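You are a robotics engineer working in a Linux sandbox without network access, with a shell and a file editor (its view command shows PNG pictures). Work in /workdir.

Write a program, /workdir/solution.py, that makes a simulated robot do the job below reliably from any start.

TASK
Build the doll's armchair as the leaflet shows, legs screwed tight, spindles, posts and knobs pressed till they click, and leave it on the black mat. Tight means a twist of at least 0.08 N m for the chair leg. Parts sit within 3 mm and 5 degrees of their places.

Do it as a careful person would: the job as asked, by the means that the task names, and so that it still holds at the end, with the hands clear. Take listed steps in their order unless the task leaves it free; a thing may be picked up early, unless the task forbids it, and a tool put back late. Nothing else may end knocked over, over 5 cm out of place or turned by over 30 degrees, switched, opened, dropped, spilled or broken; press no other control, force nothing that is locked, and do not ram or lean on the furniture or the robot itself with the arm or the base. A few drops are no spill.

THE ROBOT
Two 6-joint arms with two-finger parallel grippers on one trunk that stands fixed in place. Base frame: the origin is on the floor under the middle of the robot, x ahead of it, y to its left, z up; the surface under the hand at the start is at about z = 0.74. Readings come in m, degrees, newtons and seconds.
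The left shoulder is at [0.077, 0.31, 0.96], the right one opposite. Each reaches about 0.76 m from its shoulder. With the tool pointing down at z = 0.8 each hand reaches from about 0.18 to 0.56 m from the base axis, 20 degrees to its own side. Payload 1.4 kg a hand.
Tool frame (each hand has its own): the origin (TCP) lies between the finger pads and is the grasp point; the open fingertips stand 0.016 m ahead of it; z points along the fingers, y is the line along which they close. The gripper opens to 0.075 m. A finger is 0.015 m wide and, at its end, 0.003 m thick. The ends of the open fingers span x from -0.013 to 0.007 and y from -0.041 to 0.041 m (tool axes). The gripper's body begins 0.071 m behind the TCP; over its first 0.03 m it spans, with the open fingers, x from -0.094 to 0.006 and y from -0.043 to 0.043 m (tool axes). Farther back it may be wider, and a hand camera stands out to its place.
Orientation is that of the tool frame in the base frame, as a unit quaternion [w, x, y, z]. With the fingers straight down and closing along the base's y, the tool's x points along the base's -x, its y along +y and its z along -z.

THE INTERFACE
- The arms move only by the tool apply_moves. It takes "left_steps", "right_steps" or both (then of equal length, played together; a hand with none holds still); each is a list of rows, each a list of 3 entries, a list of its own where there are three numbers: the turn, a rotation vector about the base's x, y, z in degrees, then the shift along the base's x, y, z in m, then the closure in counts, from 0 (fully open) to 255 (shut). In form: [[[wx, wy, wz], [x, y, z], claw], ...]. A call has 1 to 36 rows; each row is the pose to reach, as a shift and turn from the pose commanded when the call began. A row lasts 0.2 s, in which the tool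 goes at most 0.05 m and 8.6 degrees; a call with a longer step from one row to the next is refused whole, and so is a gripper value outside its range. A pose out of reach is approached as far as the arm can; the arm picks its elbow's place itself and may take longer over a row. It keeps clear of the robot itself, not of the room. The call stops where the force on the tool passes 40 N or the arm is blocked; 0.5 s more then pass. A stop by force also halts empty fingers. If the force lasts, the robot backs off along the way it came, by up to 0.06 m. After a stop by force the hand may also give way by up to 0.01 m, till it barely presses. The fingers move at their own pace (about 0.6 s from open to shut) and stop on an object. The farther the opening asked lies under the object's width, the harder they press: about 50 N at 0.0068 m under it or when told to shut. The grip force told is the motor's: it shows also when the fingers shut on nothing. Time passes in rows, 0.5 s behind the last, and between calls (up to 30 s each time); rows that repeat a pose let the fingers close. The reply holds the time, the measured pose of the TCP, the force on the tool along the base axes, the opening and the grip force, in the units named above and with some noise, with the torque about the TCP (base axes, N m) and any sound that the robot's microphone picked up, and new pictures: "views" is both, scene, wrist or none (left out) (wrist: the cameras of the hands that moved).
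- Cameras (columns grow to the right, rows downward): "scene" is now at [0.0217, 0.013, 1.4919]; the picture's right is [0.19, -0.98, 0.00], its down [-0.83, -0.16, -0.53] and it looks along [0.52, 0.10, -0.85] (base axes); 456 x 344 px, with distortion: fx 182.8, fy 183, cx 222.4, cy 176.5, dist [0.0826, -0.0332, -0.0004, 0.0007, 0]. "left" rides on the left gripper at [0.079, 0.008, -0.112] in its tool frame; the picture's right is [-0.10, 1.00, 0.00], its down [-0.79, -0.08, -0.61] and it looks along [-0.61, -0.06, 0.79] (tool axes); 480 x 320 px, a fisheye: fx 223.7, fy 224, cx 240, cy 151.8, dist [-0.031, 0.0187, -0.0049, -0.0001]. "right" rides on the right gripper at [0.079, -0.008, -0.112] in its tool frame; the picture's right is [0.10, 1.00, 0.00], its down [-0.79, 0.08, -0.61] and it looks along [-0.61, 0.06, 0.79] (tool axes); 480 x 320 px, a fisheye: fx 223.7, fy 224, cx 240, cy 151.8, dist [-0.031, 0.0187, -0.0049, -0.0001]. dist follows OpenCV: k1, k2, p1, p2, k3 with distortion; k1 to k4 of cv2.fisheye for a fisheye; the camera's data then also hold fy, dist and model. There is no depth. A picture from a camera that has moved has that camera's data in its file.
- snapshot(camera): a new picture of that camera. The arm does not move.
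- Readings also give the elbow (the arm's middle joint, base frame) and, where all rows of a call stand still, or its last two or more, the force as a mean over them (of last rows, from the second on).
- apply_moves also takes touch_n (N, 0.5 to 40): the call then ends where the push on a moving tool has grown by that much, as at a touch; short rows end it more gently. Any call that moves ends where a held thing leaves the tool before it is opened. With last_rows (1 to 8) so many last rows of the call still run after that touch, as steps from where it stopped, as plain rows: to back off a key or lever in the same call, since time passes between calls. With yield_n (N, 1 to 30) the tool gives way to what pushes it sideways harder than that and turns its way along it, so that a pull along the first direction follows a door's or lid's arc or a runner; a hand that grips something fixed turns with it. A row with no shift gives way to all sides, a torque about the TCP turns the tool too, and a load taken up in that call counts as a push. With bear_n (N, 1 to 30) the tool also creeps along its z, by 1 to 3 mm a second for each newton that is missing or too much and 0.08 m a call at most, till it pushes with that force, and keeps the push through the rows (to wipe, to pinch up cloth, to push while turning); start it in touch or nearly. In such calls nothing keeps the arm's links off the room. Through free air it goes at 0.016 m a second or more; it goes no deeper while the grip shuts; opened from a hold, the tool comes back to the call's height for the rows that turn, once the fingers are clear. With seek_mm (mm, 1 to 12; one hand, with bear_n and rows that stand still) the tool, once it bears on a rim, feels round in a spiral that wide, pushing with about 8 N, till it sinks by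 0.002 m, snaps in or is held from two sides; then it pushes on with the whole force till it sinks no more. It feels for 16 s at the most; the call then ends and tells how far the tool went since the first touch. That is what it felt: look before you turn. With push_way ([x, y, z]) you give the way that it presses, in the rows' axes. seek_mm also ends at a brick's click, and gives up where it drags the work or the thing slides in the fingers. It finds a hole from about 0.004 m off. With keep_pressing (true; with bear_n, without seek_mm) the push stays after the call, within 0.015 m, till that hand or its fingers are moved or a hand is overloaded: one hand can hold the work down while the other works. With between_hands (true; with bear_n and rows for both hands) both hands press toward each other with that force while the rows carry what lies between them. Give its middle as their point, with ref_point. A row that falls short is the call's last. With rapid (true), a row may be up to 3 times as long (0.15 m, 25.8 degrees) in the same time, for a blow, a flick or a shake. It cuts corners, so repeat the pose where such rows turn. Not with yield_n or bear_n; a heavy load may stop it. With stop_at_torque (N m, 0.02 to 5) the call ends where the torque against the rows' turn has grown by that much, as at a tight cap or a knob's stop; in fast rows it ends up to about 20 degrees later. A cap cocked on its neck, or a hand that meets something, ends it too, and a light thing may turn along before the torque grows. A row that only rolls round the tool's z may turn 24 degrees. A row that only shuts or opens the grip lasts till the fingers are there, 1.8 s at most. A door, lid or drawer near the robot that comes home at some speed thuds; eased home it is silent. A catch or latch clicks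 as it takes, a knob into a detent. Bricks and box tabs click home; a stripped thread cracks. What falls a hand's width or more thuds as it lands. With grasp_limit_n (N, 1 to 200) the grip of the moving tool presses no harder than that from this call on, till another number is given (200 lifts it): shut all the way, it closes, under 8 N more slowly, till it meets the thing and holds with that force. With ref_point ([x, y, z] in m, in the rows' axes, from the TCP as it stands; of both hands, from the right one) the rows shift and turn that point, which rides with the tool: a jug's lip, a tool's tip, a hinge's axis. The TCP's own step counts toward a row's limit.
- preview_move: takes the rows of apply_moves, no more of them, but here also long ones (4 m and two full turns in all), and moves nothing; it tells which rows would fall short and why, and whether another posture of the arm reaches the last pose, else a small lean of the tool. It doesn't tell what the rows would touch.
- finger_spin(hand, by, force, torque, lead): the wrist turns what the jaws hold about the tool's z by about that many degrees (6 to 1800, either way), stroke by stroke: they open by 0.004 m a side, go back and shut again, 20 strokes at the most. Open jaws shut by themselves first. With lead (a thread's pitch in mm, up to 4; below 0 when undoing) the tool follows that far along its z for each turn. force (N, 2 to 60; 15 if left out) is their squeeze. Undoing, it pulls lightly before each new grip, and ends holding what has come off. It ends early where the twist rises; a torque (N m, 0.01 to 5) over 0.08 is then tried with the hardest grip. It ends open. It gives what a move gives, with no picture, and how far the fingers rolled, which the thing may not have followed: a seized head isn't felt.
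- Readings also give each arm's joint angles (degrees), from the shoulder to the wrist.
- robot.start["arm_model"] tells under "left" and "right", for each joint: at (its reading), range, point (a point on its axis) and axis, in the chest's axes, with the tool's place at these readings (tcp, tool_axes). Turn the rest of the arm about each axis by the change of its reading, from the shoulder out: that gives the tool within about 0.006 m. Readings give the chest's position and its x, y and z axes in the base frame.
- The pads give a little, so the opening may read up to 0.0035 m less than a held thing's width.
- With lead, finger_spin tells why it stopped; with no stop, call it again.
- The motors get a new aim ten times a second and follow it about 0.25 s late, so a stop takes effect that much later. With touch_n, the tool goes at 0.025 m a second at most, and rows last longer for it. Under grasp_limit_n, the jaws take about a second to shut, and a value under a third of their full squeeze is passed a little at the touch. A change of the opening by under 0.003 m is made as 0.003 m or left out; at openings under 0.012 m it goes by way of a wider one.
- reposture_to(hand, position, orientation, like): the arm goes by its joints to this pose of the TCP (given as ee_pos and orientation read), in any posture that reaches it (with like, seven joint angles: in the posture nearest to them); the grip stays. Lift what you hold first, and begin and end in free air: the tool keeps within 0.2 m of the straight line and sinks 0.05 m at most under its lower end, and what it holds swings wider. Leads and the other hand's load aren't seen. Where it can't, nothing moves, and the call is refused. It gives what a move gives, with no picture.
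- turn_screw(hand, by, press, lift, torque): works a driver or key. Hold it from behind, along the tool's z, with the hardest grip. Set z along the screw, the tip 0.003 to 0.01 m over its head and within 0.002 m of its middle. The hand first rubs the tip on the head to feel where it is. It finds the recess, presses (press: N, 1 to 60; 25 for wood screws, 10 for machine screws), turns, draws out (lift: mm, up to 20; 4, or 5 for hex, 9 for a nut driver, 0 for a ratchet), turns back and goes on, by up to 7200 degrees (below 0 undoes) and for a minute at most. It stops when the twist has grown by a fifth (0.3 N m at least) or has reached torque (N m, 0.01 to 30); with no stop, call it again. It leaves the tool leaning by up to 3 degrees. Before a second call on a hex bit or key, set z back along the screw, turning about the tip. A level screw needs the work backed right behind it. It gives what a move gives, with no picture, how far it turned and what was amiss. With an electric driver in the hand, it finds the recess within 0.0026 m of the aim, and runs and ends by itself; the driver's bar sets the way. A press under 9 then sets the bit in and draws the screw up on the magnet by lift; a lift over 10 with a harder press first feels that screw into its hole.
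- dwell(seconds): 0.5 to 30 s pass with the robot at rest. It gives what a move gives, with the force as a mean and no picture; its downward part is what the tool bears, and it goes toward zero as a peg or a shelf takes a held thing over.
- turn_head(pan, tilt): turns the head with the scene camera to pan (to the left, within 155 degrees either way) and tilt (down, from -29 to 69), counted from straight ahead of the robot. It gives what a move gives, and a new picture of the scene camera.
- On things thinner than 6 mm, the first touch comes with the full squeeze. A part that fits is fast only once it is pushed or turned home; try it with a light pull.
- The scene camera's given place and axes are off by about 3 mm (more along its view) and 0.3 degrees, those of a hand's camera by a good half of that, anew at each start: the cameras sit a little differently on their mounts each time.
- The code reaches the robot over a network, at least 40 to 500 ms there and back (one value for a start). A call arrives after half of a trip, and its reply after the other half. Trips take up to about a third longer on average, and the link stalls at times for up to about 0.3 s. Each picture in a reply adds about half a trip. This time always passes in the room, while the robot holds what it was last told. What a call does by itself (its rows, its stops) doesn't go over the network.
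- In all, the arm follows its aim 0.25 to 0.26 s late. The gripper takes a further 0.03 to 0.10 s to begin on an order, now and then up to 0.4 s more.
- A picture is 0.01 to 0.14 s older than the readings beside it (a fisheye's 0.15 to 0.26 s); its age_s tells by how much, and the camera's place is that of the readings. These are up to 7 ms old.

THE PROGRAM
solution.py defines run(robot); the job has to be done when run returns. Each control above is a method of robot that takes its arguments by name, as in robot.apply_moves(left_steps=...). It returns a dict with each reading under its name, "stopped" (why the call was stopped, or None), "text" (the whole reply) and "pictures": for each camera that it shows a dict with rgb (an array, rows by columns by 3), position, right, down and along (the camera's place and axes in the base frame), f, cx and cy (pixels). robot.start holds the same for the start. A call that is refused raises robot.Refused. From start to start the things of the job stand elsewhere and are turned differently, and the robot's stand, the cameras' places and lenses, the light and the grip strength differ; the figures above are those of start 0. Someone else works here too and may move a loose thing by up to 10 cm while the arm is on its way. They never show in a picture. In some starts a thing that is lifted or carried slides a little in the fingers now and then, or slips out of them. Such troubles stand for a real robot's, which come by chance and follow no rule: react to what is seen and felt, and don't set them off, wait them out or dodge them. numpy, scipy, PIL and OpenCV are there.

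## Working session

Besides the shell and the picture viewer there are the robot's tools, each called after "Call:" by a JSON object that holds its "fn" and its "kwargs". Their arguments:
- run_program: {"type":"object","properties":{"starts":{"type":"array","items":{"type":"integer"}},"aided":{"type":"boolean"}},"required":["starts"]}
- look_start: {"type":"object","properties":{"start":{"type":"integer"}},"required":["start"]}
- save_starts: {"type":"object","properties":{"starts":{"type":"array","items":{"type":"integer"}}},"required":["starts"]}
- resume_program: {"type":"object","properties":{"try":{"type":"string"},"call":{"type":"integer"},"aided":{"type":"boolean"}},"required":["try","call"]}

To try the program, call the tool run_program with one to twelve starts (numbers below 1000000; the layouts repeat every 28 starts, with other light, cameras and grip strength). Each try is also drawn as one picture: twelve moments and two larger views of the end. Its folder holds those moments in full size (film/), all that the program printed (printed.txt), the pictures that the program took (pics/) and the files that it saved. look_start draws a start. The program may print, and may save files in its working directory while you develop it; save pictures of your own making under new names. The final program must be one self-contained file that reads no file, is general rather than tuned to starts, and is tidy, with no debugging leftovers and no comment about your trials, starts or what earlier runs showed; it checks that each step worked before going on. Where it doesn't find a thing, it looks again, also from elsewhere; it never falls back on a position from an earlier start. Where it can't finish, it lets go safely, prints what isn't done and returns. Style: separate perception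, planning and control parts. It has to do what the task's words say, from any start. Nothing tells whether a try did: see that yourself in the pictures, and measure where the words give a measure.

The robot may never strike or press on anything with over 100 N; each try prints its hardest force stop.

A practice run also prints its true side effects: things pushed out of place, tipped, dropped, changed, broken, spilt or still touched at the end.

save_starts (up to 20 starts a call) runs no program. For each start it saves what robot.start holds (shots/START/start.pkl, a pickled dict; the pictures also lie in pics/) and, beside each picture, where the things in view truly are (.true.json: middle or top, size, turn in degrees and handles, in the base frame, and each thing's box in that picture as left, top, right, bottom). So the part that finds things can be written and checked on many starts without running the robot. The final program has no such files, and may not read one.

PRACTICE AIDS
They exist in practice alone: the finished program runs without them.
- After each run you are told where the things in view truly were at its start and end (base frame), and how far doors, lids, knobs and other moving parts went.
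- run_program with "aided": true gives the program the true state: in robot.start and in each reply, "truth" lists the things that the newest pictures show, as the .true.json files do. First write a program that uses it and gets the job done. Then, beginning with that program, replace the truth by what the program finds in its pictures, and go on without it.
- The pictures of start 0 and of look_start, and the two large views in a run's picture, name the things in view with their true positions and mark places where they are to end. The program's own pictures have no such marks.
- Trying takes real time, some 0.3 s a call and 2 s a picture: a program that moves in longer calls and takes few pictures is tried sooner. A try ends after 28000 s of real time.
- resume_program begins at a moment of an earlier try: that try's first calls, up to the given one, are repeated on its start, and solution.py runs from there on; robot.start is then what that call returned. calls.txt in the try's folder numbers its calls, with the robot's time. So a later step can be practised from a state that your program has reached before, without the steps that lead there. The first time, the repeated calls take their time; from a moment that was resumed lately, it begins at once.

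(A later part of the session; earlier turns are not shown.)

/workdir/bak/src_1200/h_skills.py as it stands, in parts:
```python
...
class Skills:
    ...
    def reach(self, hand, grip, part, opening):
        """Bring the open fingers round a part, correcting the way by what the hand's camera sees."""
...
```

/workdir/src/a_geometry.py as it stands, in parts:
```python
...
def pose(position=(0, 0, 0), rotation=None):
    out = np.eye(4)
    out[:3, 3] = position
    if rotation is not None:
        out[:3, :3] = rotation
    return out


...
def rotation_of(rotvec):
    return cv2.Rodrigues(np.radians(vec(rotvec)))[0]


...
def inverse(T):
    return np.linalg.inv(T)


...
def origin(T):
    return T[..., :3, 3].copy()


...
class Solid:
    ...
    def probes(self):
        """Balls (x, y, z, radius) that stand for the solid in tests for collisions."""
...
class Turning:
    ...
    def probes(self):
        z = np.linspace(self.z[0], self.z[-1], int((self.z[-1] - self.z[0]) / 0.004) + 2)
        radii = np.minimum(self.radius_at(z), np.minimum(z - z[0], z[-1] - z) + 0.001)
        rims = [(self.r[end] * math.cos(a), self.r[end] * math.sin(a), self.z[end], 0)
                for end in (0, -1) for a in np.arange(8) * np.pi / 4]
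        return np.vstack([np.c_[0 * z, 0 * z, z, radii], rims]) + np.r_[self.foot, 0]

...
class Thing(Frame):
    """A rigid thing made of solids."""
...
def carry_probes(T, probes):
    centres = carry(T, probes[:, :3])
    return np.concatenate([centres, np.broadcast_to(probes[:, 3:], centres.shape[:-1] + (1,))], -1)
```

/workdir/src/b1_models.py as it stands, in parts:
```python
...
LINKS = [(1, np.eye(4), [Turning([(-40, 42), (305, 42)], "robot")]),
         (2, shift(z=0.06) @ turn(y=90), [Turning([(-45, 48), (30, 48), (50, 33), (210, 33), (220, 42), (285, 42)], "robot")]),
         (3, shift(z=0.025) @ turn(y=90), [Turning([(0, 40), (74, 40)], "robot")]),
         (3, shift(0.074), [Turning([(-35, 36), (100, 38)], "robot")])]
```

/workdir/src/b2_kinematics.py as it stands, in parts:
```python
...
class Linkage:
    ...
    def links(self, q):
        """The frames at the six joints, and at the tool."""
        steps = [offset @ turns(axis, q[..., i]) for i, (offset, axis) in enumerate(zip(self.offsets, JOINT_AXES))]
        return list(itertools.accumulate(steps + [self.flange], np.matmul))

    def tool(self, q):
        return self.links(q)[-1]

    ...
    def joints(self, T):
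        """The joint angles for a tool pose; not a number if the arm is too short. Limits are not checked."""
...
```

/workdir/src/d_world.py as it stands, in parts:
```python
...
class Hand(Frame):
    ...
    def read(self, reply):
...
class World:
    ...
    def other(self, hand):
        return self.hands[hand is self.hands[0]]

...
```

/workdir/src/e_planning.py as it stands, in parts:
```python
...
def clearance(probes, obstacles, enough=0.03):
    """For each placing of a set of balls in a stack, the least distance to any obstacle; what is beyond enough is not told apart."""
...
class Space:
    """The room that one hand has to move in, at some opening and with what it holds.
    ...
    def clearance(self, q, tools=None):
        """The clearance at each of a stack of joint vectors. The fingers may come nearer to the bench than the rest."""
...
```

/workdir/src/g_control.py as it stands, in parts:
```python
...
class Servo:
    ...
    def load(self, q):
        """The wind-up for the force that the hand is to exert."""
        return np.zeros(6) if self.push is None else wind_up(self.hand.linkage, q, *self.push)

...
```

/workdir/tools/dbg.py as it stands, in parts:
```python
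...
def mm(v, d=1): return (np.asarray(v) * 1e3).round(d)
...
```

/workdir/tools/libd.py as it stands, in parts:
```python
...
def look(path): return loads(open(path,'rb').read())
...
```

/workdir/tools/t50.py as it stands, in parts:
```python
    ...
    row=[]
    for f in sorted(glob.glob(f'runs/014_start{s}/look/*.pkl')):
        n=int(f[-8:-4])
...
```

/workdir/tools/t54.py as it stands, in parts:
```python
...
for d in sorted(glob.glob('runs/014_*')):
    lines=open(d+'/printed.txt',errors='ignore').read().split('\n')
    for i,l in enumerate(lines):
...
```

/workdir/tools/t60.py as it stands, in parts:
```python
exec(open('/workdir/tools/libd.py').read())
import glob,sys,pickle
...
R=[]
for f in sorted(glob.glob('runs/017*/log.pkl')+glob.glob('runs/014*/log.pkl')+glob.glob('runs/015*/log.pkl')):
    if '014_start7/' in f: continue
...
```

```bash
cd /workdir; cat > tools/t61.py <<'E'
import pickle, numpy as np, cv2
R=pickle.load(open('/tmp/R.pkl','rb'))
im=np.full((520,1500,3),255,np.uint8)
def plot(x0,fx,fy,xr,yr,lab):
    for r in sorted(R,key=lambda r:r[0]):
        x=int(x0+20+(fx(r)-xr[0])/(xr[1]-xr[0])*460); y=int(490-(fy(r)-yr[0])/(yr[1]-yr[0])*470)
        cv2.circle(im,(x,y),3 if r[7]==12 else 2,(0,0,255) if r[0] else (150,100,0),-1 if r[7]==12 else 1)
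    for t in np.linspace(*xr,6): cv2.putText(im,'%.0f'%t,(int(x0+10+(t-xr[0])/(xr[1]-xr[0])*450),512),0,.4,(0,0,0))
    for t in np.linspace(*yr,6): cv2.putText(im,'%.0f'%t,(x0,int(494-(t-yr[0])/(yr[1]-yr[0])*470)),0,.4,(0,0,0))
    cv2.putText(im,lab,(x0+60,15),0,.5,(0,0,0))
plot(0,lambda r:r[1],lambda r:r[5],(0,200),(0,50),'lag mm vs call mm')
plot(500,lambda r:r[2],lambda r:r[6],(0,50),(0,10),'lag deg vs call deg')
plot(1000,lambda r:r[9],lambda r:r[5],(0,35),(0,50),'Fbefore vs call mm')
cv2.imwrite('view/blk.png',im)
E
python3 tools/t61.py
```

```text
(no output)
```

View /workdir/view/blk.png

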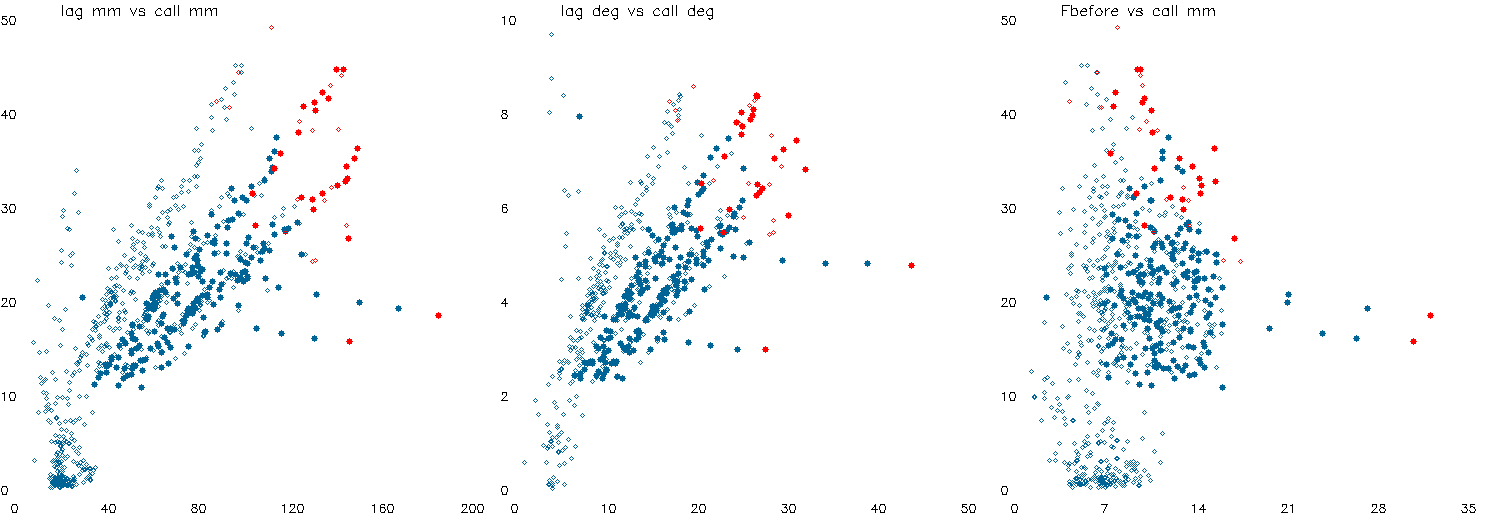

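```bash
cd /workdir; cat src/e_planning.py; sed -n '/^LINKS/,/^$/p;/^PEDESTAL/,/^$/p;/^CAMERA/,/^$/p;/^HOUSING/,/^$/p' src/b1_models.py; cat src/b2_kinematics.py | head -60; cat tools/libd.py
```

```text
# ======================================================================================
# Planning: clearances and routes.
# ======================================================================================

ROUTE_MARGIN = 0.015
SELF_MARGIN = 0.005
JOINT_LEVERS = vec(0.45, 0.45, 0.35, 0.28, 0.22, 0.12)


class Stuck(Exception):
    """A step cannot be done, or did not work."""


class NoWay(Stuck):
    """No free way to a pose was found."""


def clearance(probes, obstacles, enough=0.03):
    """For each placing of a set of balls in a stack, the least distance to any obstacle; what is beyond enough is not told apart."""
    least = np.full(len(probes), enough)
    if not probes.size:
        return least
    middles = probes[:, np.r_[probes[0, :, :3].argmin(0), probes[0, :, :3].argmax(0)], :3].mean(1)
    radius = (np.linalg.norm(probes[0, :, :3] - middles[0], axis=-1) + probes[0, :, 3]).max()
    for thing in obstacles:
        near = np.flatnonzero(thing.clearance(middles) < radius + enough)
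        if len(near):
            least[near] = np.minimum(least[near], (thing.clearance(probes[near, :, :3]) - probes[near, :, 3]).min(1))
    return least


class Space:
    """The room that one hand has to move in, at some opening and with what it holds.

    Unless others are given, the other hand counts where it is now. With bare, the load is left out.
    """

    def __init__(self, world, hand, width=None, ignoring=(), others=None, bare=False):
        self.hand = hand
        width = hand.width if width is None else width
        load = world.assembly(hand.held) if hand.held else []
        things = world.surroundings() + (world.other(hand).things if others is None else others)
        self.floor = [world.mat, world.border]
        self.obstacles = [thing for thing in things if thing not in [*load, *ignoring, *self.floor, world.bench, world.pedestal]]
        self.obstacles += [Thing("neighbours", NEIGHBOURS, np.eye(4), parent=world.station), Thing("pedestal", PEDESTAL, shift(SELF_MARGIN))]
        fingers, housing, camera = (np.vstack([carry_probes(thing.local, thing.probes) for thing in things])
                                    for things in np.split(np.array(hand.body(None, hand.q, width)[:4]), (2, 3)))
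        for group in (fingers, housing, camera):
            group[:, 3] += 0.03 * np.maximum(np.linalg.norm(group[:, :3], axis=1) - 0.02, 0)
        self.groups = [fingers, housing, camera] + [carry_probes(inverse(hand.T) @ part.T, part.probes) for part in load if not bare]
        self.error = hand.error_at(hand.q)

    def clearance(self, q, tools=None):
        """The clearance at each of a stack of joint vectors. The fingers may come nearer to the bench than the rest."""
        frames = self.hand.linkage.links(q)
        tools = frames[-1] @ self.error if tools is None else tools
        stacks = [carry_probes(tools, group) for group in self.groups]
        stacks += [carry_probes(frames[joint] @ place, shapes[0].probes[:-16:6]) for joint, place, shapes in LINKS[1:]]
        over_bench = [clearance(stack, self.floor) for stack in stacks]
        over_bench[0] += 0.005 * (over_bench[0] > -0.0005)
        on_upper_arm = carry_probes(inverse(frames[1]) @ tools, self.groups[2])
        own = clearance(on_upper_arm, [Thing("link", LINKS[0][2], np.eye(4))], 0.03 + 2 * SELF_MARGIN) - 2 * SELF_MARGIN
        return np.min(over_bench + [own] + [clearance(stack, self.obstacles) for stack in stacks], axis=0)

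    def clearance_at(self, tools):
        """The clearance at each of a stack of true tool poses; negative where the arm cannot get there."""
        q = self.hand.joints_for(tools)
        return np.where(leeway(q) > 1, self.clearance(np.nan_to_num(q), tools), -1.0)

    def withdrawal(self, T):
        """A pose straight back from T, in the plane of the pads, where the hand is well clear; None if there is none."""
        distances, angles = np.arange(0, 0.091, 0.0075), np.radians(vec(0, 25, 50, 75, -25))
        ways = T @ np.array([[shift(d * math.sin(a), 0, -d * math.cos(a)) for d in distances] for a in angles])
        room = self.clearance_at(ways.reshape(-1, 4, 4)).reshape(ways.shape[:2])
        free = np.minimum.accumulate(room[:, 1:], axis=1) > np.clip(room[0, 0] - 0.001, -0.003, 0.002)
        merit = np.minimum(room, ROUTE_MARGIN)[:, 1:] - 0.05 * np.abs(distances[1:] - 0.05) - 0.002 * np.abs(angles)[:, None]
        return ways[:, 1:][free][merit[free].argmax()] if free.any() else None

    def passes(self, a, b, room_a, room_b):
        """Whether the straight way between two joint vectors is free. Near its ends it may be as tight as they are."""
        span = length(np.radians(b - a) * JOINT_LEVERS)
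        share = np.linspace(0, 1, int(span / 0.012) + 3)[1:-1]
        needed = np.minimum(ROUTE_MARGIN, np.minimum(room_a + 0.1 * span * share, room_b + 0.1 * span * (1 - share))) - 0.002
        return all((self.clearance(a + np.outer(share[i::3], b - a)) > needed[i::3]).all() for i in range(min(3, len(share))))

    def waypoints(self, start, goal, count):
        """Postures above and around the straight way."""
        random = np.random.default_rng(count)
        share = np.clip(random.uniform(-0.3, 1.3, (count, 1)), 0, 1)
        tools = self.hand.linkage.tool(start + share * (goal - start) + random.normal(0, 1, (count, 6)) * count / 25)
        tools[:, :3, 3] += random.uniform((-0.1, -0.06, 0), (0.03, 0.06, 0.3), (count, 3)) * random.uniform(0.2, 1, (count, 1))
        q = self.hand.linkage.joints(tools)
        q[:, 3:] = np.clip(q[:, 3:], JOINT_LIMITS[3:, 0] + 6, JOINT_LIMITS[3:, 1] - 6)
        return q[leeway(q) > 4]

    def blocked_near(self, end, room, nodes):
        """For each of some joint vectors, whether the straight way to it from an end of a route is blocked right at that end."""
        spans, steps = np.linalg.norm(np.radians(nodes - end) * JOINT_LEVERS, axis=1), (0.012, 0.03, 0.06)
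        return np.any([self.clearance(end + np.minimum(step / spans, 1)[:, None] * (nodes - end))
                       < min(ROUTE_MARGIN, room + 0.1 * step) - 0.002 for step in steps], axis=0)

    def route(self, goal):
        """Joint vectors that lead to the goal on free straight ways."""
        ends = np.array([self.hand.q, goal])
        end_room = self.clearance(ends)
        if self.passes(*ends, *end_room):
            return [goal]
        for count in (100, 400):
            vias = self.waypoints(*ends, count)
            room = self.clearance(vias)
            nodes, room = np.vstack([ends, vias[room > ROUTE_MARGIN]]), np.r_[end_room, room[room > ROUTE_MARGIN]]
            cost = np.linalg.norm(np.radians(nodes[:, None] - nodes) * JOINT_LEVERS, axis=-1) + 0.02
            cost += 0.5 * (np.maximum(1.0 - origin(self.hand.linkage.tool(nodes))[:, 2], 0) + 4 * (0.03 - room))
            cost[0, 2:][self.blocked_near(ends[0], room[0], nodes[2:])] = np.inf
            cost[2:, 1][self.blocked_near(ends[1], room[1], nodes[2:])] = np.inf
            cost[0, 1], free = np.inf, set()
            for _ in range(count // 2):
                way = cheapest_way(cost, 0, 1)
                if way is None:
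                    break
                for a, b in zip(way, way[1:]):
                    if (a, b) not in free and not self.passes(nodes[a], nodes[b], room[a], room[b]):
                        cost[a, b] = np.inf
                        cost[:, b] += 0.03 * (b != 1)
                        cost[a] += 0.03 * (a != 0)
                        break
                    free.add((a, b))
                else:
                    return list(nodes[way[1:]])
        raise NoWay(f"no free way for the {self.hand.side} hand")


def cheapest_way(cost, start, goal):
    total, before = dijkstra(np.where(np.isfinite(cost), cost, 0), indices=start, return_predecessors=True)
    if not np.isfinite(total[goal]):
        return None
    way = [goal]
    while way[0] != start:
        way.insert(0, before[way[0]])
    return way
PEDESTAL = [Board(mirrored([(-70, 405), (157, 405)]), 600, 893, "robot"), Turning([(893, 40), (1450, 25)], "robot", (-40, 0, 0))]

HOUSING = [Board(mirrored([(-94, 43), (6, 43)]), -92, -63, "robot"), Turning([(-200, 30), (-92, 30)], "robot", (-44, 0, 0))]
CAMERA = [Board(mirrored([(64, 22), (98, 22)]), -135, -100, "robot"), Board(mirrored([(-20, 12), (64, 12)]), -135, -112, "robot")]
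CAMERA = [Board(mirrored([(64, 22), (98, 22)]), -135, -100, "robot"), Board(mirrored([(-20, 12), (64, 12)]), -135, -112, "robot")]


LINKS = [(1, np.eye(4), [Turning([(-40, 42), (305, 42)], "robot")]),
         (2, shift(z=0.06) @ turn(y=90), [Turning([(-45, 48), (30, 48), (50, 33), (210, 33), (220, 42), (285, 42)], "robot")]),
         (3, shift(z=0.025) @ turn(y=90), [Turning([(0, 40), (74, 40)], "robot")]),
         (3, shift(0.074), [Turning([(-35, 36), (100, 38)], "robot")])]


# ======================================================================================
# The arms' kinematics. Joints: base yaw, shoulder, elbow, wrist pitch, wrist yaw, roll.
# ======================================================================================

UPPER_ARM = 0.264
FOREARM = (0.245, 0.060)
WRIST_LINK = 0.074
WRIST_IN_TOOL = vec(-0.044, 0, -0.1663)
TOOL_AT_REST = np.array([[0.0, 0, 1], [0, 1, 0], [-1, 0, 0]])
JOINT_AXES = (2, 1, 1, 1, 2, 0)
JOINT_LIMITS = vec([(-100, 100), (-88, 118), (2, 175), (-88, 88), (-88, 88), (-118, 118)])


def tool_pose(position, bearing=0.0, lean=0.0, roll=0.0):
    """A tool pose that leans from straight down towards a bearing, and is then rolled about its own z."""
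    return pose(position) @ turn(z=bearing) @ turn(y=180 - lean) @ turn(z=roll)


def turns(axis, angles):
    """A stack of turns about one axis."""
    out = np.tile(np.eye(4), np.shape(angles) + (1, 1))
    i, j = (axis + 1) % 3, (axis + 2) % 3
    out[..., i, i] = out[..., j, j] = np.cos(np.radians(angles))
    out[..., j, i] = np.sin(np.radians(angles))
    out[..., i, j] = -out[..., j, i]
    return out


def leeway(q):
    """How many degrees the joints keep from their limits, and the arm from being stretched out."""
    free = np.minimum(q - JOINT_LIMITS[:, 0], JOINT_LIMITS[:, 1] - q).min(-1)
    return np.nan_to_num(np.minimum(free, (q[..., 2] - 24) / 2), nan=-90)


class Linkage:
    """One arm. Its methods take single poses or joint vectors as well as stacks of them."""

    def __init__(self, side):
        self.sign = 1 if side == "left" else -1
        self.foot = vec(0.06, 0.3 * self.sign, 0.96)
        self.offsets = [pose(self.foot), shift(0.02), shift(z=UPPER_ARM) @ turn(y=-90),
                        shift(FOREARM[0], 0, FOREARM[1]), shift(WRIST_LINK), np.eye(4)]
        self.flange = pose(rotation=TOOL_AT_REST) @ pose(-WRIST_IN_TOOL)

    def links(self, q):
        """The frames at the six joints, and at the tool."""
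        steps = [offset @ turns(axis, q[..., i]) for i, (offset, axis) in enumerate(zip(self.offsets, JOINT_AXES))]
        return list(itertools.accumulate(steps + [self.flange], np.matmul))

    def tool(self, q):
        return self.links(q)[-1]

    def jacobian(self, q):
        """The tool's turn and shift, in base axes, for a radian of each joint."""
        links = self.links(q)
        axes = np.stack([link[..., :3, k] for link, k in zip(links, JOINT_AXES)], -1)
        levers = np.stack([origin(links[-1]) - origin(link) for link in links[:6]], -1)
        return np.concatenate([axes, np.cross(axes, levers, axis=-2)], -2)
exec(open('/workdir/tools/lib.py').read())
_src=open('/workdir/tools/dbg.py').read()
exec(_src[:_src.index('STANDARD =')]); exec(_src[_src.index('def overlay'):_src.index('def checkpoint')])
def look(path): return loads(open(path,'rb').read())
def oldlook(f):
    w,pics,subj=look(f)
    for p in w.parts:
        p.shapes=SHAPES[p.name]
        if not hasattr(p,'turned'): p.turned,p.tight=0,False
    for h in w.hands: h.things=h.body(h,h.q,h.width)
    return w,pics,subj
def crop(v,c,half=0.03,size=160):
    d=unit(c-v.position); ex=unit(np.cross(d,vec(0,0,1))); ey=np.cross(ex,d); g=np.linspace(-half,half,size)
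    P=c+g[None,:,None]*ex-g[:,None,None]*ey
    im=cv2.remap(v.rgb,v.project(P).astype(np.float32),None,cv2.INTER_CUBIC)
    return np.ascontiguousarray((255*(np.clip(im[...,::-1],0,255)/255.)**0.7).astype(np.uint8))
def sheet(ims,n,path):
    ims=list(ims)+[0*ims[0]]*(-len(ims)%n); cv2.imwrite(path,np.vstack([np.hstack(ims[i:i+n]) for i in range(0,len(ims),n)]))
```

```bash
cd /workdir; cat src/f_grasping.py
```

```text
# ======================================================================================
# Planning: how to hold each part, where to set it down for a new grip, and where to look from.
# ======================================================================================

BACK_OFF = 0.048
LIFT = 0.035
FINGER_GAP = 0.009
RELEASE_GAP = 0.005
REGRIP_COST = 3.0
AWKWARD = 1.0
GOOD_ENOUGH = 0.25


class Grip(NamedTuple):
    """The tool's pose on a part. A grip that is not square to the part serves only to move it to a better place."""
    pose: np.ndarray
    width: float
    cost: float
    square: bool = True


class Site(NamedTuple):
    """Where a part is taken or left: its pose, how far it must rise to be free, and the fingers' gap to it."""
    pose: np.ndarray
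    lift: float
    gap: float = FINGER_GAP
    cost: float = 0.0


class Move(NamedTuple):
    """One carry. The poses are the part's, turned about its axis to suit the grip."""
    hand: Hand
    grip: Grip
    source: Site
    target: Site
    last: bool


def grip_on(point, width, cost, lean, bearing=0, pad=(-2, 0, 4)):
    """The tool, leaning from a part's -z towards a bearing, with a point of its pads at a point of the part."""
    return Grip(tool_pose(millimetres(point), bearing, lean) @ pose(-millimetres(pad)), width / 1000, cost)


def rod_grips(name, *holds):
    """Grips round a turned part. A hold is a height, a cost and some leans; the steep leans are for a part that lies."""
    shape, grips = SHAPES[name][0], []
    for height, cost, leans in holds:
        radius = 1000 * shape.radius_at(height / 1000)
        for lean in leans:
            pad = (-1, 0, 18 - radius if abs(lean) >= 60 else 4)
            grips.append(grip_on((0, 0, height), 2 * radius, cost + (abs(lean - 10) / 50) ** 2, lean, pad=pad))
    housing = Thing("housing", HOUSING, np.eye(4))
    return [grip for grip in grips if housing.clearance(carry(inverse(grip.pose), shape.probes[:, :3])).min() > 0.008]


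def board_grips(points, width, bearings, leans):
    """Grips across a board, with the fingertips just above its underside."""
    return [grip_on((x, y, 2.5 + 16 * math.cos(math.radians(lean)) + 5 * math.sin(math.radians(abs(lean)))), width,
                    cost + (abs(lean - 10) / 50) ** 2, lean, bearing, pad=(0, 0, 0))
            for x, y, cost in points for lean in leans for bearing in bearings]


GRIPS = {"leg": rod_grips("leg", (56, 0, (0, 15, 30, 45, 60, 90, -90))),
         "spindle": rod_grips("spindle", (118, 0, (-20, 10, 20, 30, 40, 50, 60)), (60, 0.3, (70, 90, -90))),
         "tall post": rod_grips("tall post", (132, 0, (-20, 10, 20, 30, 40, 50, 60)), (85, 0.3, (70, 90, -90))),
         "short post": rod_grips("short post", (64, 0, (-20, 10, 20, 30, 40, 50, 60)), (38, 0.3, (70, 90, -90))),
         "arm": board_grips([(-8, 0, 0), (-28, 0, 1), (22, 0, 1), (-48, 0, 2), (48, 0, 2)], 28, (0, 180), (-20, 0, 20, 30, 37, 43, 49)),
         "crest": board_grips([(0, 0, 0)] + mirrored([(0, 30, 1), (0, 62, 2)]), 20, (90,), (-20, 0, 20, 30, 40, 49, 60)),
         "knob": [grip_on((0, 0, 9.5), 19, ((abs(lean) - 50) / 50) ** 2, lean, pad=(-1, 0, 8.5))
                  for lean in (30, 45, 60, 75, 90, 105, 120, -60, -75, -90, -105)]}
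SPINS = {name: turns(2, np.arange(0, 360, SYMMETRY[name] or 15)) for name in SHAPES}


def strain(hand, q):
    """How awkward a posture is; infinite if the arm cannot take it. Postures in which there has just been trouble count as awkward."""
    free = leeway(q)
    awkward = 3 / np.maximum(free, 1) + 0.15 * (q[..., 5] / 90) ** 2 + 0.3 * (q[..., 4] / 70) ** 2
    for shunned in hand.shunned:
        awkward += np.exp(-((q - shunned) ** 2).sum(-1) / 15 ** 2)
    return np.where(free > 2, awkward, np.inf)


def tightness(room):
    return np.where(room > 0.001, 0.004 / np.maximum(room, 0.001), np.inf)


def stations(tools, lift):
    """For tool poses at a site: those, the poses backed off along the fingers, and the lifted ones."""
    return np.array([tools, tools @ shift(z=-BACK_OFF / 2), tools @ shift(z=-BACK_OFF), shift(z=lift / 2) @ tools, shift(z=lift) @ tools])


def posture_cost(hand, q):
    """What the postures at the stations of a site cost. At the site itself, the joints need room for corrections."""
    return strain(hand, q).max(0) + (5 / leeway(q[0]).clip(1)) ** 2


def rough_cost(hand, tools, lift):
    """About what it costs to take or leave a part with these tool poses if nothing is in the way."""
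    lowest = carry(tools, millimetres([(98, 0, -100), (-94, 0, -63), (0, 43, -63), (0, -43, -63), (0, 0, 14)]))[..., 2].min(-1)
    cost = np.full(len(tools), np.inf)
    on = lowest > TABLE
    cost[on] = posture_cost(hand, hand.rough_joints(stations(tools[on], lift)[::2])) + tightness(0.03)
    return cost


def best_hold(world, part, hand, grip, site):
    """The cost of holding a part like this at a site, and the site with the turn of the part and the gap that suit best."""
    poses = site.pose @ SPINS[part.name]
    poses, best = poses[np.isfinite(rough_cost(hand, poses @ grip.pose, site.lift))], (np.inf, site)
    tools = stations(poses @ grip.pose, site.lift)
    rough = posture_cost(hand, hand.joints_for(tools)) + tightness(0.03) if len(poses) else []
    for gap, extra in ((site.gap, 0), (0.45 * site.gap, 1.0)):
        if len(poses) and best[0] > rough.min() + extra:
            space = Space(world, hand, grip.width + 2 * gap, world.assembly(part), others=[], bare=True)
            room = space.clearance_at(tools.reshape(-1, 4, 4)).reshape(tools.shape[:2]).min(0)
            cost = rough + extra + tightness(room) - tightness(0.03)
            best = min(best, (cost.min(), site._replace(pose=poses[cost.argmin()], gap=gap)), key=lambda hold: hold[0])
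    return best


def resting_places(world, part, count=30):
    """Free places on the bench where a part may be set down, in all its turns."""
    shape, sites = part.shapes[0], []
    things = [thing for thing in world.surroundings() if thing not in (part, world.mat, world.bench, world.border)]
    spots = vec([(x, y, TABLE + 0.01) for x in np.arange(0.255, 0.6, 0.035) for y in np.arange(-0.42, 0.43, 0.035)])
    off_mat = np.abs(carry(inverse(world.station.T), spots)[:, :2]).max(1) - MAT_SIDE / 2
    spots = spots[world.on_bench(spots, shape.radius + 0.02) & (np.abs(off_mat) > min(shape.radius, 0.02))]
    room = np.min([np.linalg.norm(spots[:, None, :2] - carry(thing.T, thing.probes[:, :3])[:, :2], axis=-1).min(1)
                   for thing in things], axis=0) - shape.radius
    costs = 0.02 / np.maximum(room + 0.03, 0.001) + np.abs(spots[:, 0] - 0.35) + np.abs(np.abs(spots[:, 1]) - 0.15)
    for i in np.argsort(costs)[:count]:
        for rest in RESTS[part.name][:3 if part.name in ("leg", "knob") else 1]:
            for yaw in np.arange(0, 360, 360 if upright_turning(part, rest) else 30):
                sites.append(Site(shift(*spots[i, :2], world.floor_at(spots[i])) @ turn(z=yaw) @ rest, LIFT, cost=costs[i]))
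    room = clearance(carry_probes(np.array([site.pose for site in sites]), part.probes), things)
    return [site for site, free in zip(sites, room) if free > 0.018]


def askew_grips(world, hand, part):
    """The freest grips from above on a part that lies hemmed in, whichever way it points."""
    size, along = np.ptp(part.probes[:, :3], axis=0).max(), part.T[:3, :3] @ part.lengthwise
    points = [part.middle + share * size * along for share in ((-0.25, 0, 0.25) if size > 0.05 else (0,))]
    attitudes = list(itertools.product(range(-150, 151, 10), (-30, -20, -10, 0, 5, 10, 15, 20, 25, 35), (0, 10, -10)))
    tools = np.array([tool_pose(point, bearing, lean) @ turn(x=aslant) @ shift(-0.002) for point in points for bearing, lean, aslant in attitudes])
    tips = millimetres(mirrored([(5, 18, 16), (-5, 18, 16)]))
    rise = world.floor_at(part.middle) + 0.0025 - carry(tools, tips)[..., 2].min(1)
    tools[:, :3, 3] += tools[:, :3, 2] * (rise / tools[:, 2, 2])[:, None]
    balls = carry_probes(inverse(tools) @ part.T, part.probes)
    widths = 2 * ((np.abs(balls[..., 1]) + balls[..., 3]) * (np.abs(balls[..., 0] + 0.004) < 0.013)).max(1)
    cost = np.where(widths < 0.048, rough_cost(hand, tools, LIFT) + 10 * np.abs(tools[:, 2, 1]), np.inf)
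    tools, widths, cost = (values[np.isfinite(cost)] for values in (tools, widths, cost))
    if len(tools):
        space = Space(world, hand, np.median(widths) + FINGER_GAP, [part], others=[], bare=True)
        cost += tightness(space.clearance_at(stations(tools, LIFT)[::2].reshape(-1, 4, 4)).reshape(3, -1).min(0))
    return [Grip(inverse(part.T) @ tools[i], widths[i], 4.0, False) for i in np.argsort(cost)[:4] if np.isfinite(cost[i])]


class Holds:
    """What it costs to hold a part in each way at some sites, the first being where it is. Guesses are made exact as needed."""

    def __init__(self, world, part):
        self.world, self.part, held = world, part, part.state == "held"
        self.options = [(part.parent, part.grip._replace(pose=inverse(part.local), cost=0))] if held else []
        self.options += [(hand, grip) for hand in world.hands for grip in GRIPS[part.name]]
        if part.state == "loose":
            self.options += [(hand, grip) for hand in world.hands for grip in askew_grips(world, hand, part)]
        self.sites, self.costs, self.exact = [], np.zeros((len(self.options), 0)), {}
        self.add([Site(part.T, LIFT)])
        if held:
            self.costs[0, 0], self.costs[1:, 0], self.exact[0, 0] = -1, np.inf, self.sites[0]

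    def add(self, sites):
        """Take up more sites. Gives their numbers."""
        poses = np.array([site.pose for site in sites])[:, None] @ SPINS[self.part.name]
        guesses = [rough_cost(hand, (poses @ grip.pose).reshape(-1, 4, 4), sites[0].lift).reshape(len(sites), -1).min(1)
                   + grip.cost / 2 + GOOD_ENOUGH for hand, grip in self.options]
        self.sites, self.costs = self.sites + sites, np.hstack([self.costs, guesses])
        return np.arange(len(self.sites))[-len(sites):]

    def are_exact(self, *entries):
        """Whether the costs of these pairs of option and site are exact. If not, one more of them is made so."""
        for option, site in entries:
            if (option, site) not in self.exact:
                cost, self.exact[option, site] = best_hold(self.world, self.part, *self.options[option], self.sites[site])
                self.costs[option, site] = cost + self.options[option][1].cost / 2
                return False
        return True

    def move(self, option, site, last):
        return Move(*self.options[option], self.exact[option, 0], self.exact[option, site], last)

    def direct(self, *sites):
        """The least cost of keeping one grip at these sites, and that option."""
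        while True:
            total = self.costs[:, sites].sum(1)
            if not np.isfinite(total.min()) or self.are_exact(*[(total.argmin(), site) for site in sites]):
                return total.min(), total.argmin()

    def detour(self, places, target=None, limit=np.inf):
        """The best carry to a place from which a new grip leads on, to a target if one is given; None if that costs over a limit."""
        extra, places = vec([place.cost for place in places]), self.add(places)
        while True:
            there = self.costs[:, :1] + self.costs[:, places]
            onward = self.costs[:, places] + (0 if target is None else self.costs[:, [target]])
            total = there.min(0) + np.minimum(onward.min(0), 30 + extra) + extra
            best = total.argmin()
            first, second = there[:, best].argmin(), onward[:, best].argmin()
            if total[best] >= limit:
                return None
            if self.are_exact((first, 0), (second, target or 0), (first, places[best]), (second, places[best])):
                return self.move(first, places[best], False)


def plan_carry(world, part, target):
    """The first carry on the best way to a site: straight there, or by a place for a new grip. A held part keeps its grip."""
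    holds = Holds(world, part)
    target = holds.add([target])[0]
    holds.costs[[not grip.square for _, grip in holds.options], target] = np.inf
    cost, option = holds.direct(0, target)
    if cost > REGRIP_COST + 2 and np.isfinite(holds.direct(target)[0]):
        if move := holds.detour(resting_places(world, part), target, cost - REGRIP_COST):
            return move
    if np.isfinite(cost):
        return holds.move(option, target, True)
    if part.state == "held":
        return Move(part.parent, part.grip, Site(part.T, LIFT), Site(part.taken_from, LIFT), False)
    raise Stuck(f"no way to bring the {part.name} to its place")


def plan_clearing(world, part):
    """A carry to a better place for a loose part that the built chair would make hard to get at; None if that is of no use."""
    holds, later = Holds(world, part), world.foreseen()
    if part.state != "held" and not Holds(later, part).direct(0)[0] > holds.direct(0)[0] + 1.5:
        return None
    later.parts += [other for other in world.parts if other not in later.parts]
    return holds.detour([place for place in resting_places(later, part) if length(origin(place.pose) - world.station.position) > 0.22])


def viewpoint(world, hand, point, others=None, distance=0.2, across=None, part=None):
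    """A free tool pose from which a hand's camera sees a point, or a part that is there; if a direction is given, from across that."""
    tools, costs = [], []
    for bearing, elevation, aside, reach in itertools.product(range(-120, 121, 15), (20, 35, 50, 65, 80), (-25, 0, 25), (0.85, 1.1, 1.4)):
        T = tool_pose((0, 0, 0), bearing + aside, max(72 - elevation, 2))
        sight = tool_pose((0, 0, 0), bearing, 90 - elevation)[:3, 2]
        tools.append(pose(point - distance * reach * sight - carry(T, origin(hand.camera.local))) @ T)
        alike = 0 if across is None else math.cos(math.radians(bearing - heading(across))) ** 2
        costs.append(2 * reach + 1.5 * alike + abs(elevation - 40) / 50 + abs(aside) / 200)
    tools = np.array(tools)
    costs += strain(hand, hand.rough_joints(tools)) + 0.3 * np.linalg.norm(origin(tools) - hand.position, axis=1)
    costs[origin(tools)[:, 2] < TABLE + 0.055] = np.inf
    space = Space(world, hand, others=others)
    hiding = [thing for thing in space.obstacles if part not in thing.lineage() and thing.clearance(point[None])[0] > 0.001]
    around, best, most = point + np.outer(np.linspace(-0.005, 0.009, 5), (0, 0, 1)), None, 0
    for some in np.array_split(np.argsort(costs), 25):
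        some = some[np.isfinite(costs[some])]
        for T in tools[some][space.clearance_at(tools[some]) > 0.02] if len(some) else []:
            count = in_sight(origin(T @ hand.camera.local), around, hiding).sum()
            if count == len(around):
                return T
            if count > most:
                best, most = T, count
    return best


def plan_strokes(world, leg):
    """The hand, the grip and the widest range of turns in which a leg on its stud can be turned."""
    angles, plans = np.arange(0, 360, 5), []
    for hand, grip in itertools.product(world.hands, GRIPS["leg"][:4]):
        tools = leg.T @ turns(2, angles) @ grip.pose
        q = hand.rough_joints(np.array([tools, tools @ shift(z=-0.02)]))
        free = (leeway(q) > 4).all(0) & (np.abs(q[0, :, 4]) < 65) & (q[0, :, 2] > 44)
        space = Space(world, hand, grip.width + 2 * FINGER_GAP, [leg], others=[], bare=True)
        free[free] = space.clearance_at(tools[free]) > 0.012
        for first in np.flatnonzero(free & ~np.roll(free, 1)):
            span = angles[np.roll(free, -first).argmin() - 1]
            used = min(span, 170)
            plans.append((used / (1 + grip.cost), hand, grip, angles[first] + (span + used) / 2, used))
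    for _, hand, grip, first, span in sorted(plans, key=lambda plan: -plan[0]):
        angles = [angle for angle in np.arange(first, first - span - 1, -5)
                  if leeway(hand.joints_for(leg.T @ turn(z=angle) @ grip.pose)) > 3]
        runs = np.split(angles, np.flatnonzero(np.diff(angles) < -5) + 1)
        run = max(runs, key=len)
        if len(run) > max(4, span / 10):
            return hand, grip, run[0], run[0] - run[-1]
    raise Stuck("no room to turn a leg")


# ======================================================================================
# Planning: turning the chair over. By a leg it is laid on its side; by the seat's edge it is stood up.
# ======================================================================================

CHAIR_MIDDLE = millimetres(0, 0, -20)
HOVER = 0.01
FORK_OPENING = 0.04
SIDES = (0, 90, 180, 270)


class Turnover(NamedTuple):
    cost: float
    hand: Hand
    grip: Grip
    path: np.ndarray
    tipped: float = 0.0


def cheapest(options):
    return sorted((option for option in options if np.isfinite(option.cost)), key=lambda option: option.cost)


def hovering(world, rotations, middles):
    """Poses of the chair, turned like this and with its middle over these points, in which it just touches the mat."""
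    balls = world.balls(world.chair)
    poses = rotations.copy()
    poses[..., :2, 3] = middles[..., :2] - (rotations[..., :3, :3] @ CHAIR_MIDDLE)[..., :2]
    poses[..., 2, 3] = MAT_TOP - (rotations[..., 2, :3] @ balls[:, :3].T - balls[:, 3]).min(-1)
    return poses


def turnover_paths(world, rotvec, ends, swivels, swivel_first):
    """Paths on which the chair turns about one of its own axes, swivels about the vertical and comes to end points."""
    share = np.linspace(0, 1, 13)
    moved, tipped = np.clip([2.4 * share - 0.2, 2 * share - 1] if swivel_first else [1.2 * share - 0.1] * 2, 0, 1)
    start = carry(world.chair.T, CHAIR_MIDDLE)
    tips = np.array([pose(rotation=world.chair.T[:3, :3]) @ turn(*rotvec * part) for part in tipped])
    paths = hovering(world, turns(2, np.outer(swivels, moved)) @ tips, start + (ends - start)[:, None] * moved[:, None])
    paths[:, 0] = world.chair.T
    paths[:, 1:-1, 2, 3] += HOVER + 0.025 * (1 - tipped[1:-1]) * swivel_first
    return paths


def path_costs(hand, grip, paths):
    """How awkward it is to carry the chair along each of some paths."""
    q = hand.rough_joints(np.concatenate([paths[:, :1] @ grip.pose @ shift(z=-BACK_OFF), paths @ grip.pose], 1))
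    steps = np.abs(np.diff(q, axis=1)).max((1, 2))
    return strain(hand, q).max(1) + (6 / leeway(q).min(1).clip(1)) ** 2 + np.where(steps < 50, steps / 100, np.inf)


def is_free(world, option, exits):
    """Whether the hand and the chair touch nothing on a path, nor the hand when it is backed off at some of its poses."""
    space = Space(world, option.hand, option.grip.width + 2 * FINGER_GAP, world.assembly(world.chair), others=[], bare=True)
    tools = option.path @ option.grip.pose
    if space.clearance_at(np.concatenate([tools, tools[exits] @ shift(z=-BACK_OFF)])).min() < 0.006:
        return False
    room = clearance(carry_probes(option.path, world.balls(world.chair)), space.obstacles)
    return room[1:].min() > min(0.01, room[0] - 0.001)


def stances(world):
    """Upright poses of the chair with all its feet on the mat, and how hard the rest of the job is in each."""
    offsets = np.linspace(-0.044, 0.044, 9)
    middles = vec([world.station.position + (x, y, 0) for x in offsets for y in offsets])
    yaws = turns(2, np.arange(-75, 61, 15))
    poses = hovering(world, np.repeat(yaws, len(middles), 0), np.tile(middles, (len(yaws), 1)))
    feet = carry(inverse(world.station.T) @ poses, millimetres([(x, y, 0) for x, y in STUDS]))
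    edge = MAT_SIDE / 2 - np.abs(feet[..., :2]).max((1, 2))
    poses, costs = poses[edge > 0.016][::2], 0.02 / edge[edge > 0.016][::2]
    for seating in sum(UPPER_SEATINGS[1:], []):
        places, hardness = (poses @ seating.pose)[:, None] @ SPINS[seating.name][::3], []
        for hand, grip in itertools.product(world.hands, GRIPS[seating.name]):
            if grip.cost < AWKWARD:
                cost = rough_cost(hand, (places @ grip.pose).reshape(-1, 4, 4), seating.mouths[0] + 0.02)
                hardness.append(cost.reshape(len(poses), -1).min(1) + grip.cost + 2 * (hand is not world.hand_for(seating.name)))
        costs += np.min(hardness, axis=0).clip(0, 20) / 2
    return poses, costs


def lying_side(chair):
    """For the chair on its side: the bearing, in its own axes, of the seat's edge that is uppermost."""
    return 90 * round(heading(chair.T[2, :3]) / 90) % 360


def tipped_back(side, angle):
    """The upright chair, in its own axes, tipped so that one side rises and the feet of the other stay down."""
    return turn_about(turn(z=side)[:3, :3] @ millimetres(-70 if side % 180 else -63, 0, -118), turn(z=side - 90)[:3, 0] * angle)


def lowering(chair, tool, side, tipped):
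    """The chair's pose on its four feet, and the tool's way there while the raised edge of the seat rests on one finger."""
    poses = chair @ inverse(tipped_back(side, tipped)) @ np.array([tipped_back(side, angle) for angle in np.linspace(tipped, 0, 4)])
    edge = carry(poses, turn(z=side)[:3, 0][None] * 0.08 + (0, 0, -0.018))[:, 0]
    return poses[-1], [shift(z=tipped / 5000) @ pose(point - edge[0]) @ tool for point in edge[1:]]


def landings(world, goals, side):
    """The free ways to set the chair on two feet by one edge of its seat, the best first. Their paths are the last pose alone."""
    rim, (poses, costs), options = turn(z=side) @ shift(0.074 if side % 180 else 0.067, 0, -0.009), goals, []
    for hand in world.hands:
        space = Space(world, hand, FORK_OPENING, world.assembly(world.chair), others=[], bare=True)
        for slant, roll, tipped in itertools.product((-20, 0, 20), (90, -90), (12, 20, 24)):
            grip, tilt = Grip(rim @ turn(z=slant) @ turn(y=-90) @ turn(z=roll), 0.018, abs(slant) / 40), tipped_back(side, tipped)
            low = lowering(tilt, tilt @ grip.pose, side, tipped)[1][-1]
            tools = poses[:, None] @ np.array([tilt @ grip.pose, low, low @ shift(z=-0.035)])
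            cost = costs + grip.cost + tipped / 30 + strain(hand, hand.rough_joints(tools)).max(1)
            some = np.argsort(cost)[:min(30, np.isfinite(cost).sum())]
            room = space.clearance_at(tools[some].reshape(-1, 4, 4)).reshape(-1, 3).min(1)
            options += [Turnover(cost[i] + extra, hand, grip, poses[i:i + 1] @ tilt, tipped) for i, extra in zip(some, 2 * tightness(room - 0.004))]
    return cheapest(options)


def plan_standing(world, ways, tried=120):
    """How to stand up the chair that lies on its side, by one of the first so many landings; None if there is no way."""
    options = []
    for way in ways[:tried]:
        end = way.path[-1]
        rotvec = swing(end[2, :3], world.chair.T[2, :3])
        swivels = wrap(heading(end[:3, 0]) - heading((world.chair.T @ turn(*rotvec))[:3, 0])) + vec(0, 360, -360)
        swivels = swivels[np.abs(swivels) < 215]
        paths = turnover_paths(world, rotvec, np.tile(carry(end, CHAIR_MIDDLE), (len(swivels), 1)), swivels, True)
        costs = way.cost + path_costs(way.hand, way.grip, paths) / 2 + np.abs(swivels) / 300
        options += [way._replace(cost=cost, path=path) for cost, path in zip(costs, paths)]
    return next((option for option in cheapest(options)[:tried // 3] if is_free(world, option, [0])), None)


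def layings(world, side):
    """Ways to lay the upturned chair down with one side uppermost. It hangs from the leg that its weight tightens."""
    ends, swivels = map(vec, zip(*[(world.station.position + (x, y, 0), swivel) for x in (-0.035, 0, 0.035) for y in (-0.035, 0, 0.035)
                                   for swivel in range(-60, 61, 20)]))
    downward, axis = turn(z=side + 180)[:3, 0], turn(z=side + 90)[:3, 0]
    leg = min(LEG_SEATINGS, key=lambda seating: origin(seating.pose) @ (downward - axis))
    paths = turnover_paths(world, axis * SIDE_ANGLE, ends, swivels, False)
    costs = np.abs(swivels) / 100 + 8 * np.linalg.norm(origin(paths[:, -1])[:, :2] - world.station.position[:2], axis=1)
    options = []
    for hand, lean, bearing in itertools.product(world.hands, (-60, -45, 45, 60), range(0, 360, 30)):
        grip = grip_on((0, 0, 54), 23, 0.3 * (lean < 0), lean, bearing)
        grip = grip._replace(pose=leg.pose @ grip.pose)
        options += [Turnover(cost, hand, grip, path) for cost, path in zip(costs + grip.cost + path_costs(hand, grip, paths), paths)]
    return (option for option in cheapest(options)[:400] if is_free(world, option, [0, -1]))


def plan_laying(world, goals):
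    """How to lay the upturned chair on its side so that it can then be stood up best."""
    upturned, plans = world.chair.local, []
    for side, ways in sorted(((side, ways) for side in SIDES if (ways := landings(world, goals, side))), key=lambda item: item[1][0].cost):
        if plans and min(plan.cost for plan in plans) < ways[0].cost + 2:
            break
        tried = []
        for option in layings(world, side):
            if not any(np.allclose(option.path[-1], end) for end in tried):
                tried.append(option.path[-1])
                world.chair.local = option.path[-1]
                onward = plan_standing(world, ways)
                world.chair.local = upturned
                plans += [option._replace(cost=option.cost + onward.cost)] if onward else []
                if len(tried) == 12 or onward and len(tried) >= 4:
                    break
    if not plans:
        raise Stuck("no way to turn the chair over")
    return cheapest(plans)[0]
```

```bash
cd /workdir; ls tools | tr '\n' ' '; cat > tools/t62.py <<'E'
exec(open('/workdir/tools/libd.py').read())
import glob,sys,pickle,re
def parts(h,w,q,width):
    sp=Space(w,h,width,bare=True); fr=h.linkage.links(q[None])
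    st=[carry_probes(fr[-1],g) for g in sp.groups]+[carry_probes(fr[j]@p,s[0].probes[:-16:6]) for j,p,s in LINKS[1:]]
    ped=[clearance(s,[w.pedestal],0.2)[0] for s in st]
    own=[clearance(carry_probes(inverse(fr[1])@fr[-1],g),[Thing("link",LINKS[0][2],np.eye(4))],0.2)[0] for g in sp.groups]
    oth=[clearance(s,w.other(h).things,0.2)[0] for s in st]
    return 'ped',mm(ped,0),'own',mm(own,0),'other',mm(oth,0)
for d in sorted(glob.glob('runs/017_start*')):
    txt=open(d+'/printed.txt',errors='ignore').read()
    ms=re.findall(r"\[(\d+) \d+s w\d+\] apply_moves (\w+) hand out of reach[^\n]*?\(row (\d+): ([^\n]*)",txt)
    if not ms: continue
    log={l[0]:l for l in pickle.load(open(d+'/log.pkl','rb'))}; keys=sorted(log)
    for n,side,row,why in ms:
        n=int(n); prev=log[keys[keys.index(n)-1]]
        f=max(f for f in glob.glob(d+'/look/*.pkl') if int(f[-8:-4])<n); w,_,_=look(f)
        h=w.hands[side=='right']
        for x in w.hands: x.read(log[n][3])
        base=h.linkage.tool(prev[4][side][0] if not prev[3]['stopped'] and prev[4][side][3] else prev[4][side][1])
        r,t,c=log[n][2][side+'_steps'][int(row)-1]
        q=h.linkage.joints(pose(origin(base)+t,rotation_of(r)@base[:3,:3]))
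        print(d[9:],n,side,why[:60],'\n   aim',q.round(0),origin(h.linkage.tool(q)).round(3),*parts(h,w,q,h.width),'\n   at ',h.q.round(0),*parts(h,w,h.q,h.width))
E
python3 tools/t62.py
```

```text
L.sh base.py build.sh crop.py ctl.py dbg.py draw.py kin0.py lay.py lib.py libd.py libw.py mkworlds.py mock.py mockall.sh mont.py sub.py t30.py t31.py t32.py t33.py t34.py t35.py t36.py t37.py t38.py t39.py t40.py t41.py t42.py t43.py t44.py t45.py t46.py t47.py t50.py t51.py t52.py t53.py t54.py t55.py t60.py t61.py start33 641 left the arm would meet the robot's body; short by 0.006 m and 1. 
   aim [ -47.   11.  141.   32.   35. -106.] [0.264 0.17  0.795] ped [38. 29. -7. 98. 60. 35.] own [135. 131. 166.] other [200. 200. 200. 200. 200. 200.] 
   at  [ -45.   10.  140.   34.   33. -104.] ped [ 43.  37.  -1. 107.  70.  44.] own [137. 133. 165.] other [200. 200. 200. 200. 200. 200.]
start33 645 left the arm would meet the robot's body; short by 0.009 m and 1. 
   aim [ -48.   13.  141.   32.   36. -109.] [0.263 0.169 0.792] ped [36. 24. -8. 93. 55. 30.] own [134. 128. 166.] other [200. 200. 200. 200. 200. 200.] 
   at  [ -48.   10.  139.   34.   37. -109.] ped [ 44.  32.  -0. 109.  71.  36.] own [138. 133. 171.] other [200. 200. 200. 200. 200. 200.]
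start33 648 left the arm would meet the robot's body; short by 0.004 m and 0. 
   aim [ -49.    8.  138.   37.   36. -110.] [0.272 0.154 0.818] ped [ 43.  36.  -1. 120.  82.  47.] own [137. 132. 172.] other [200. 200. 200. 200. 200. 200.] 
   at  [ -49.   10.  139.   35.   36. -109.] ped [ 40.  32.  -4. 109.  71.  37.] own [135. 130. 169.] other [200. 200. 200. 200. 200. 200.]
start33 652 left the arm would meet the robot's body; short by 0.007 m and 1. 
   aim [ -49.   10.  139.   36.   36. -110.] [0.264 0.161 0.807] ped [ 37.  29.  -7. 109.  70.  36.] own [132. 128. 168.] other [200. 200. 200. 200. 200. 200.] 
   at  [ -50.    8.  137.   38.   36. -111.] ped [ 39.  32.  -5. 120.  82.  45.] own [135. 130. 171.] other [200. 200. 200. 200. 200. 200.]
start33 656 left the arm would meet the robot's body; short by 0.009 m and 2. 
   aim [ -47.   12.  141.   31.   35. -107.] [0.261 0.172 0.79 ] ped [36. 25. -8. 93. 54. 33.] own [133. 128. 164.] other [200. 200. 200. 200. 200. 200.] 
   at  [ -48.   10.  139.   33.   35. -109.] ped [ 43.  33.  -0. 107.  70.  36.] own [138. 133. 171.] other [200. 200. 200. 200. 200. 200.]
start33 659 left the arm would meet the robot's body; short by 0.004 m and 0. 
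   aim [ -48.    8.  138.   36.   35. -109.] [0.27  0.154 0.815] ped [ 42.  35.  -1. 119.  81.  46.] own [136. 132. 171.] other [200. 200. 200. 200. 200. 200.] 
   at  [ -48.   10.  139.   34.   35. -109.] ped [ 41.  32.  -2. 109.  71.  36.] own [136. 131. 170.] other [200. 200. 200. 200. 200. 200.]
start35 793 right the arm would meet the other arm; short by 0.01 m and 4.0 de 
   aim [ 56.  15.  68.  80. -40.  51.] [ 0.331 -0.043  1.082] ped [178. 200. 171. 186. 200. 200.] own [197. 167. 161.] other [ 23.  20.  83. 109.  70.  16.] 
   at  [ 58.  15.  68.  80. -43.  56.] ped [179. 200. 163. 180. 200. 200.] own [198. 167. 171.] other [ 29.  27.  80. 116.  74.  20.]
start36 723 left the arm would meet the robot's body; short by 0.004 m and 0. 
   aim [ -6.   7. 160.  15. -49.  86.] [0.202 0.19  0.78 ] ped [ 7.  7. 27. 63. 61. 27.] own [96. 68. 91.] other [ 79.  78. 155.  85.  96.  97.] 
   at  [ -4.   7. 160.  15. -48.  87.] ped [ 9.  9. 29. 64. 62. 28.] own [96. 68. 91.] other [ 81.  80. 155.  87.  98.  98.]
start46 874 left the arm would meet the robot's body; short by 0.005 m and 0. 
   aim [ 60.  35. 124.  48. -14. -26.] [0.198 0.42  0.781] ped [ 13.  40.  17. 111. 139. 104.] own [152. 149.  77.] other [200. 200. 200. 200. 200. 200.] 
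   at  [ 60.  35. 123.  50. -14. -25.] ped [ 14.  45.  16. 118. 144. 108.] own [152. 150.  76.] other [200. 200. 200. 200. 200. 200.]
```

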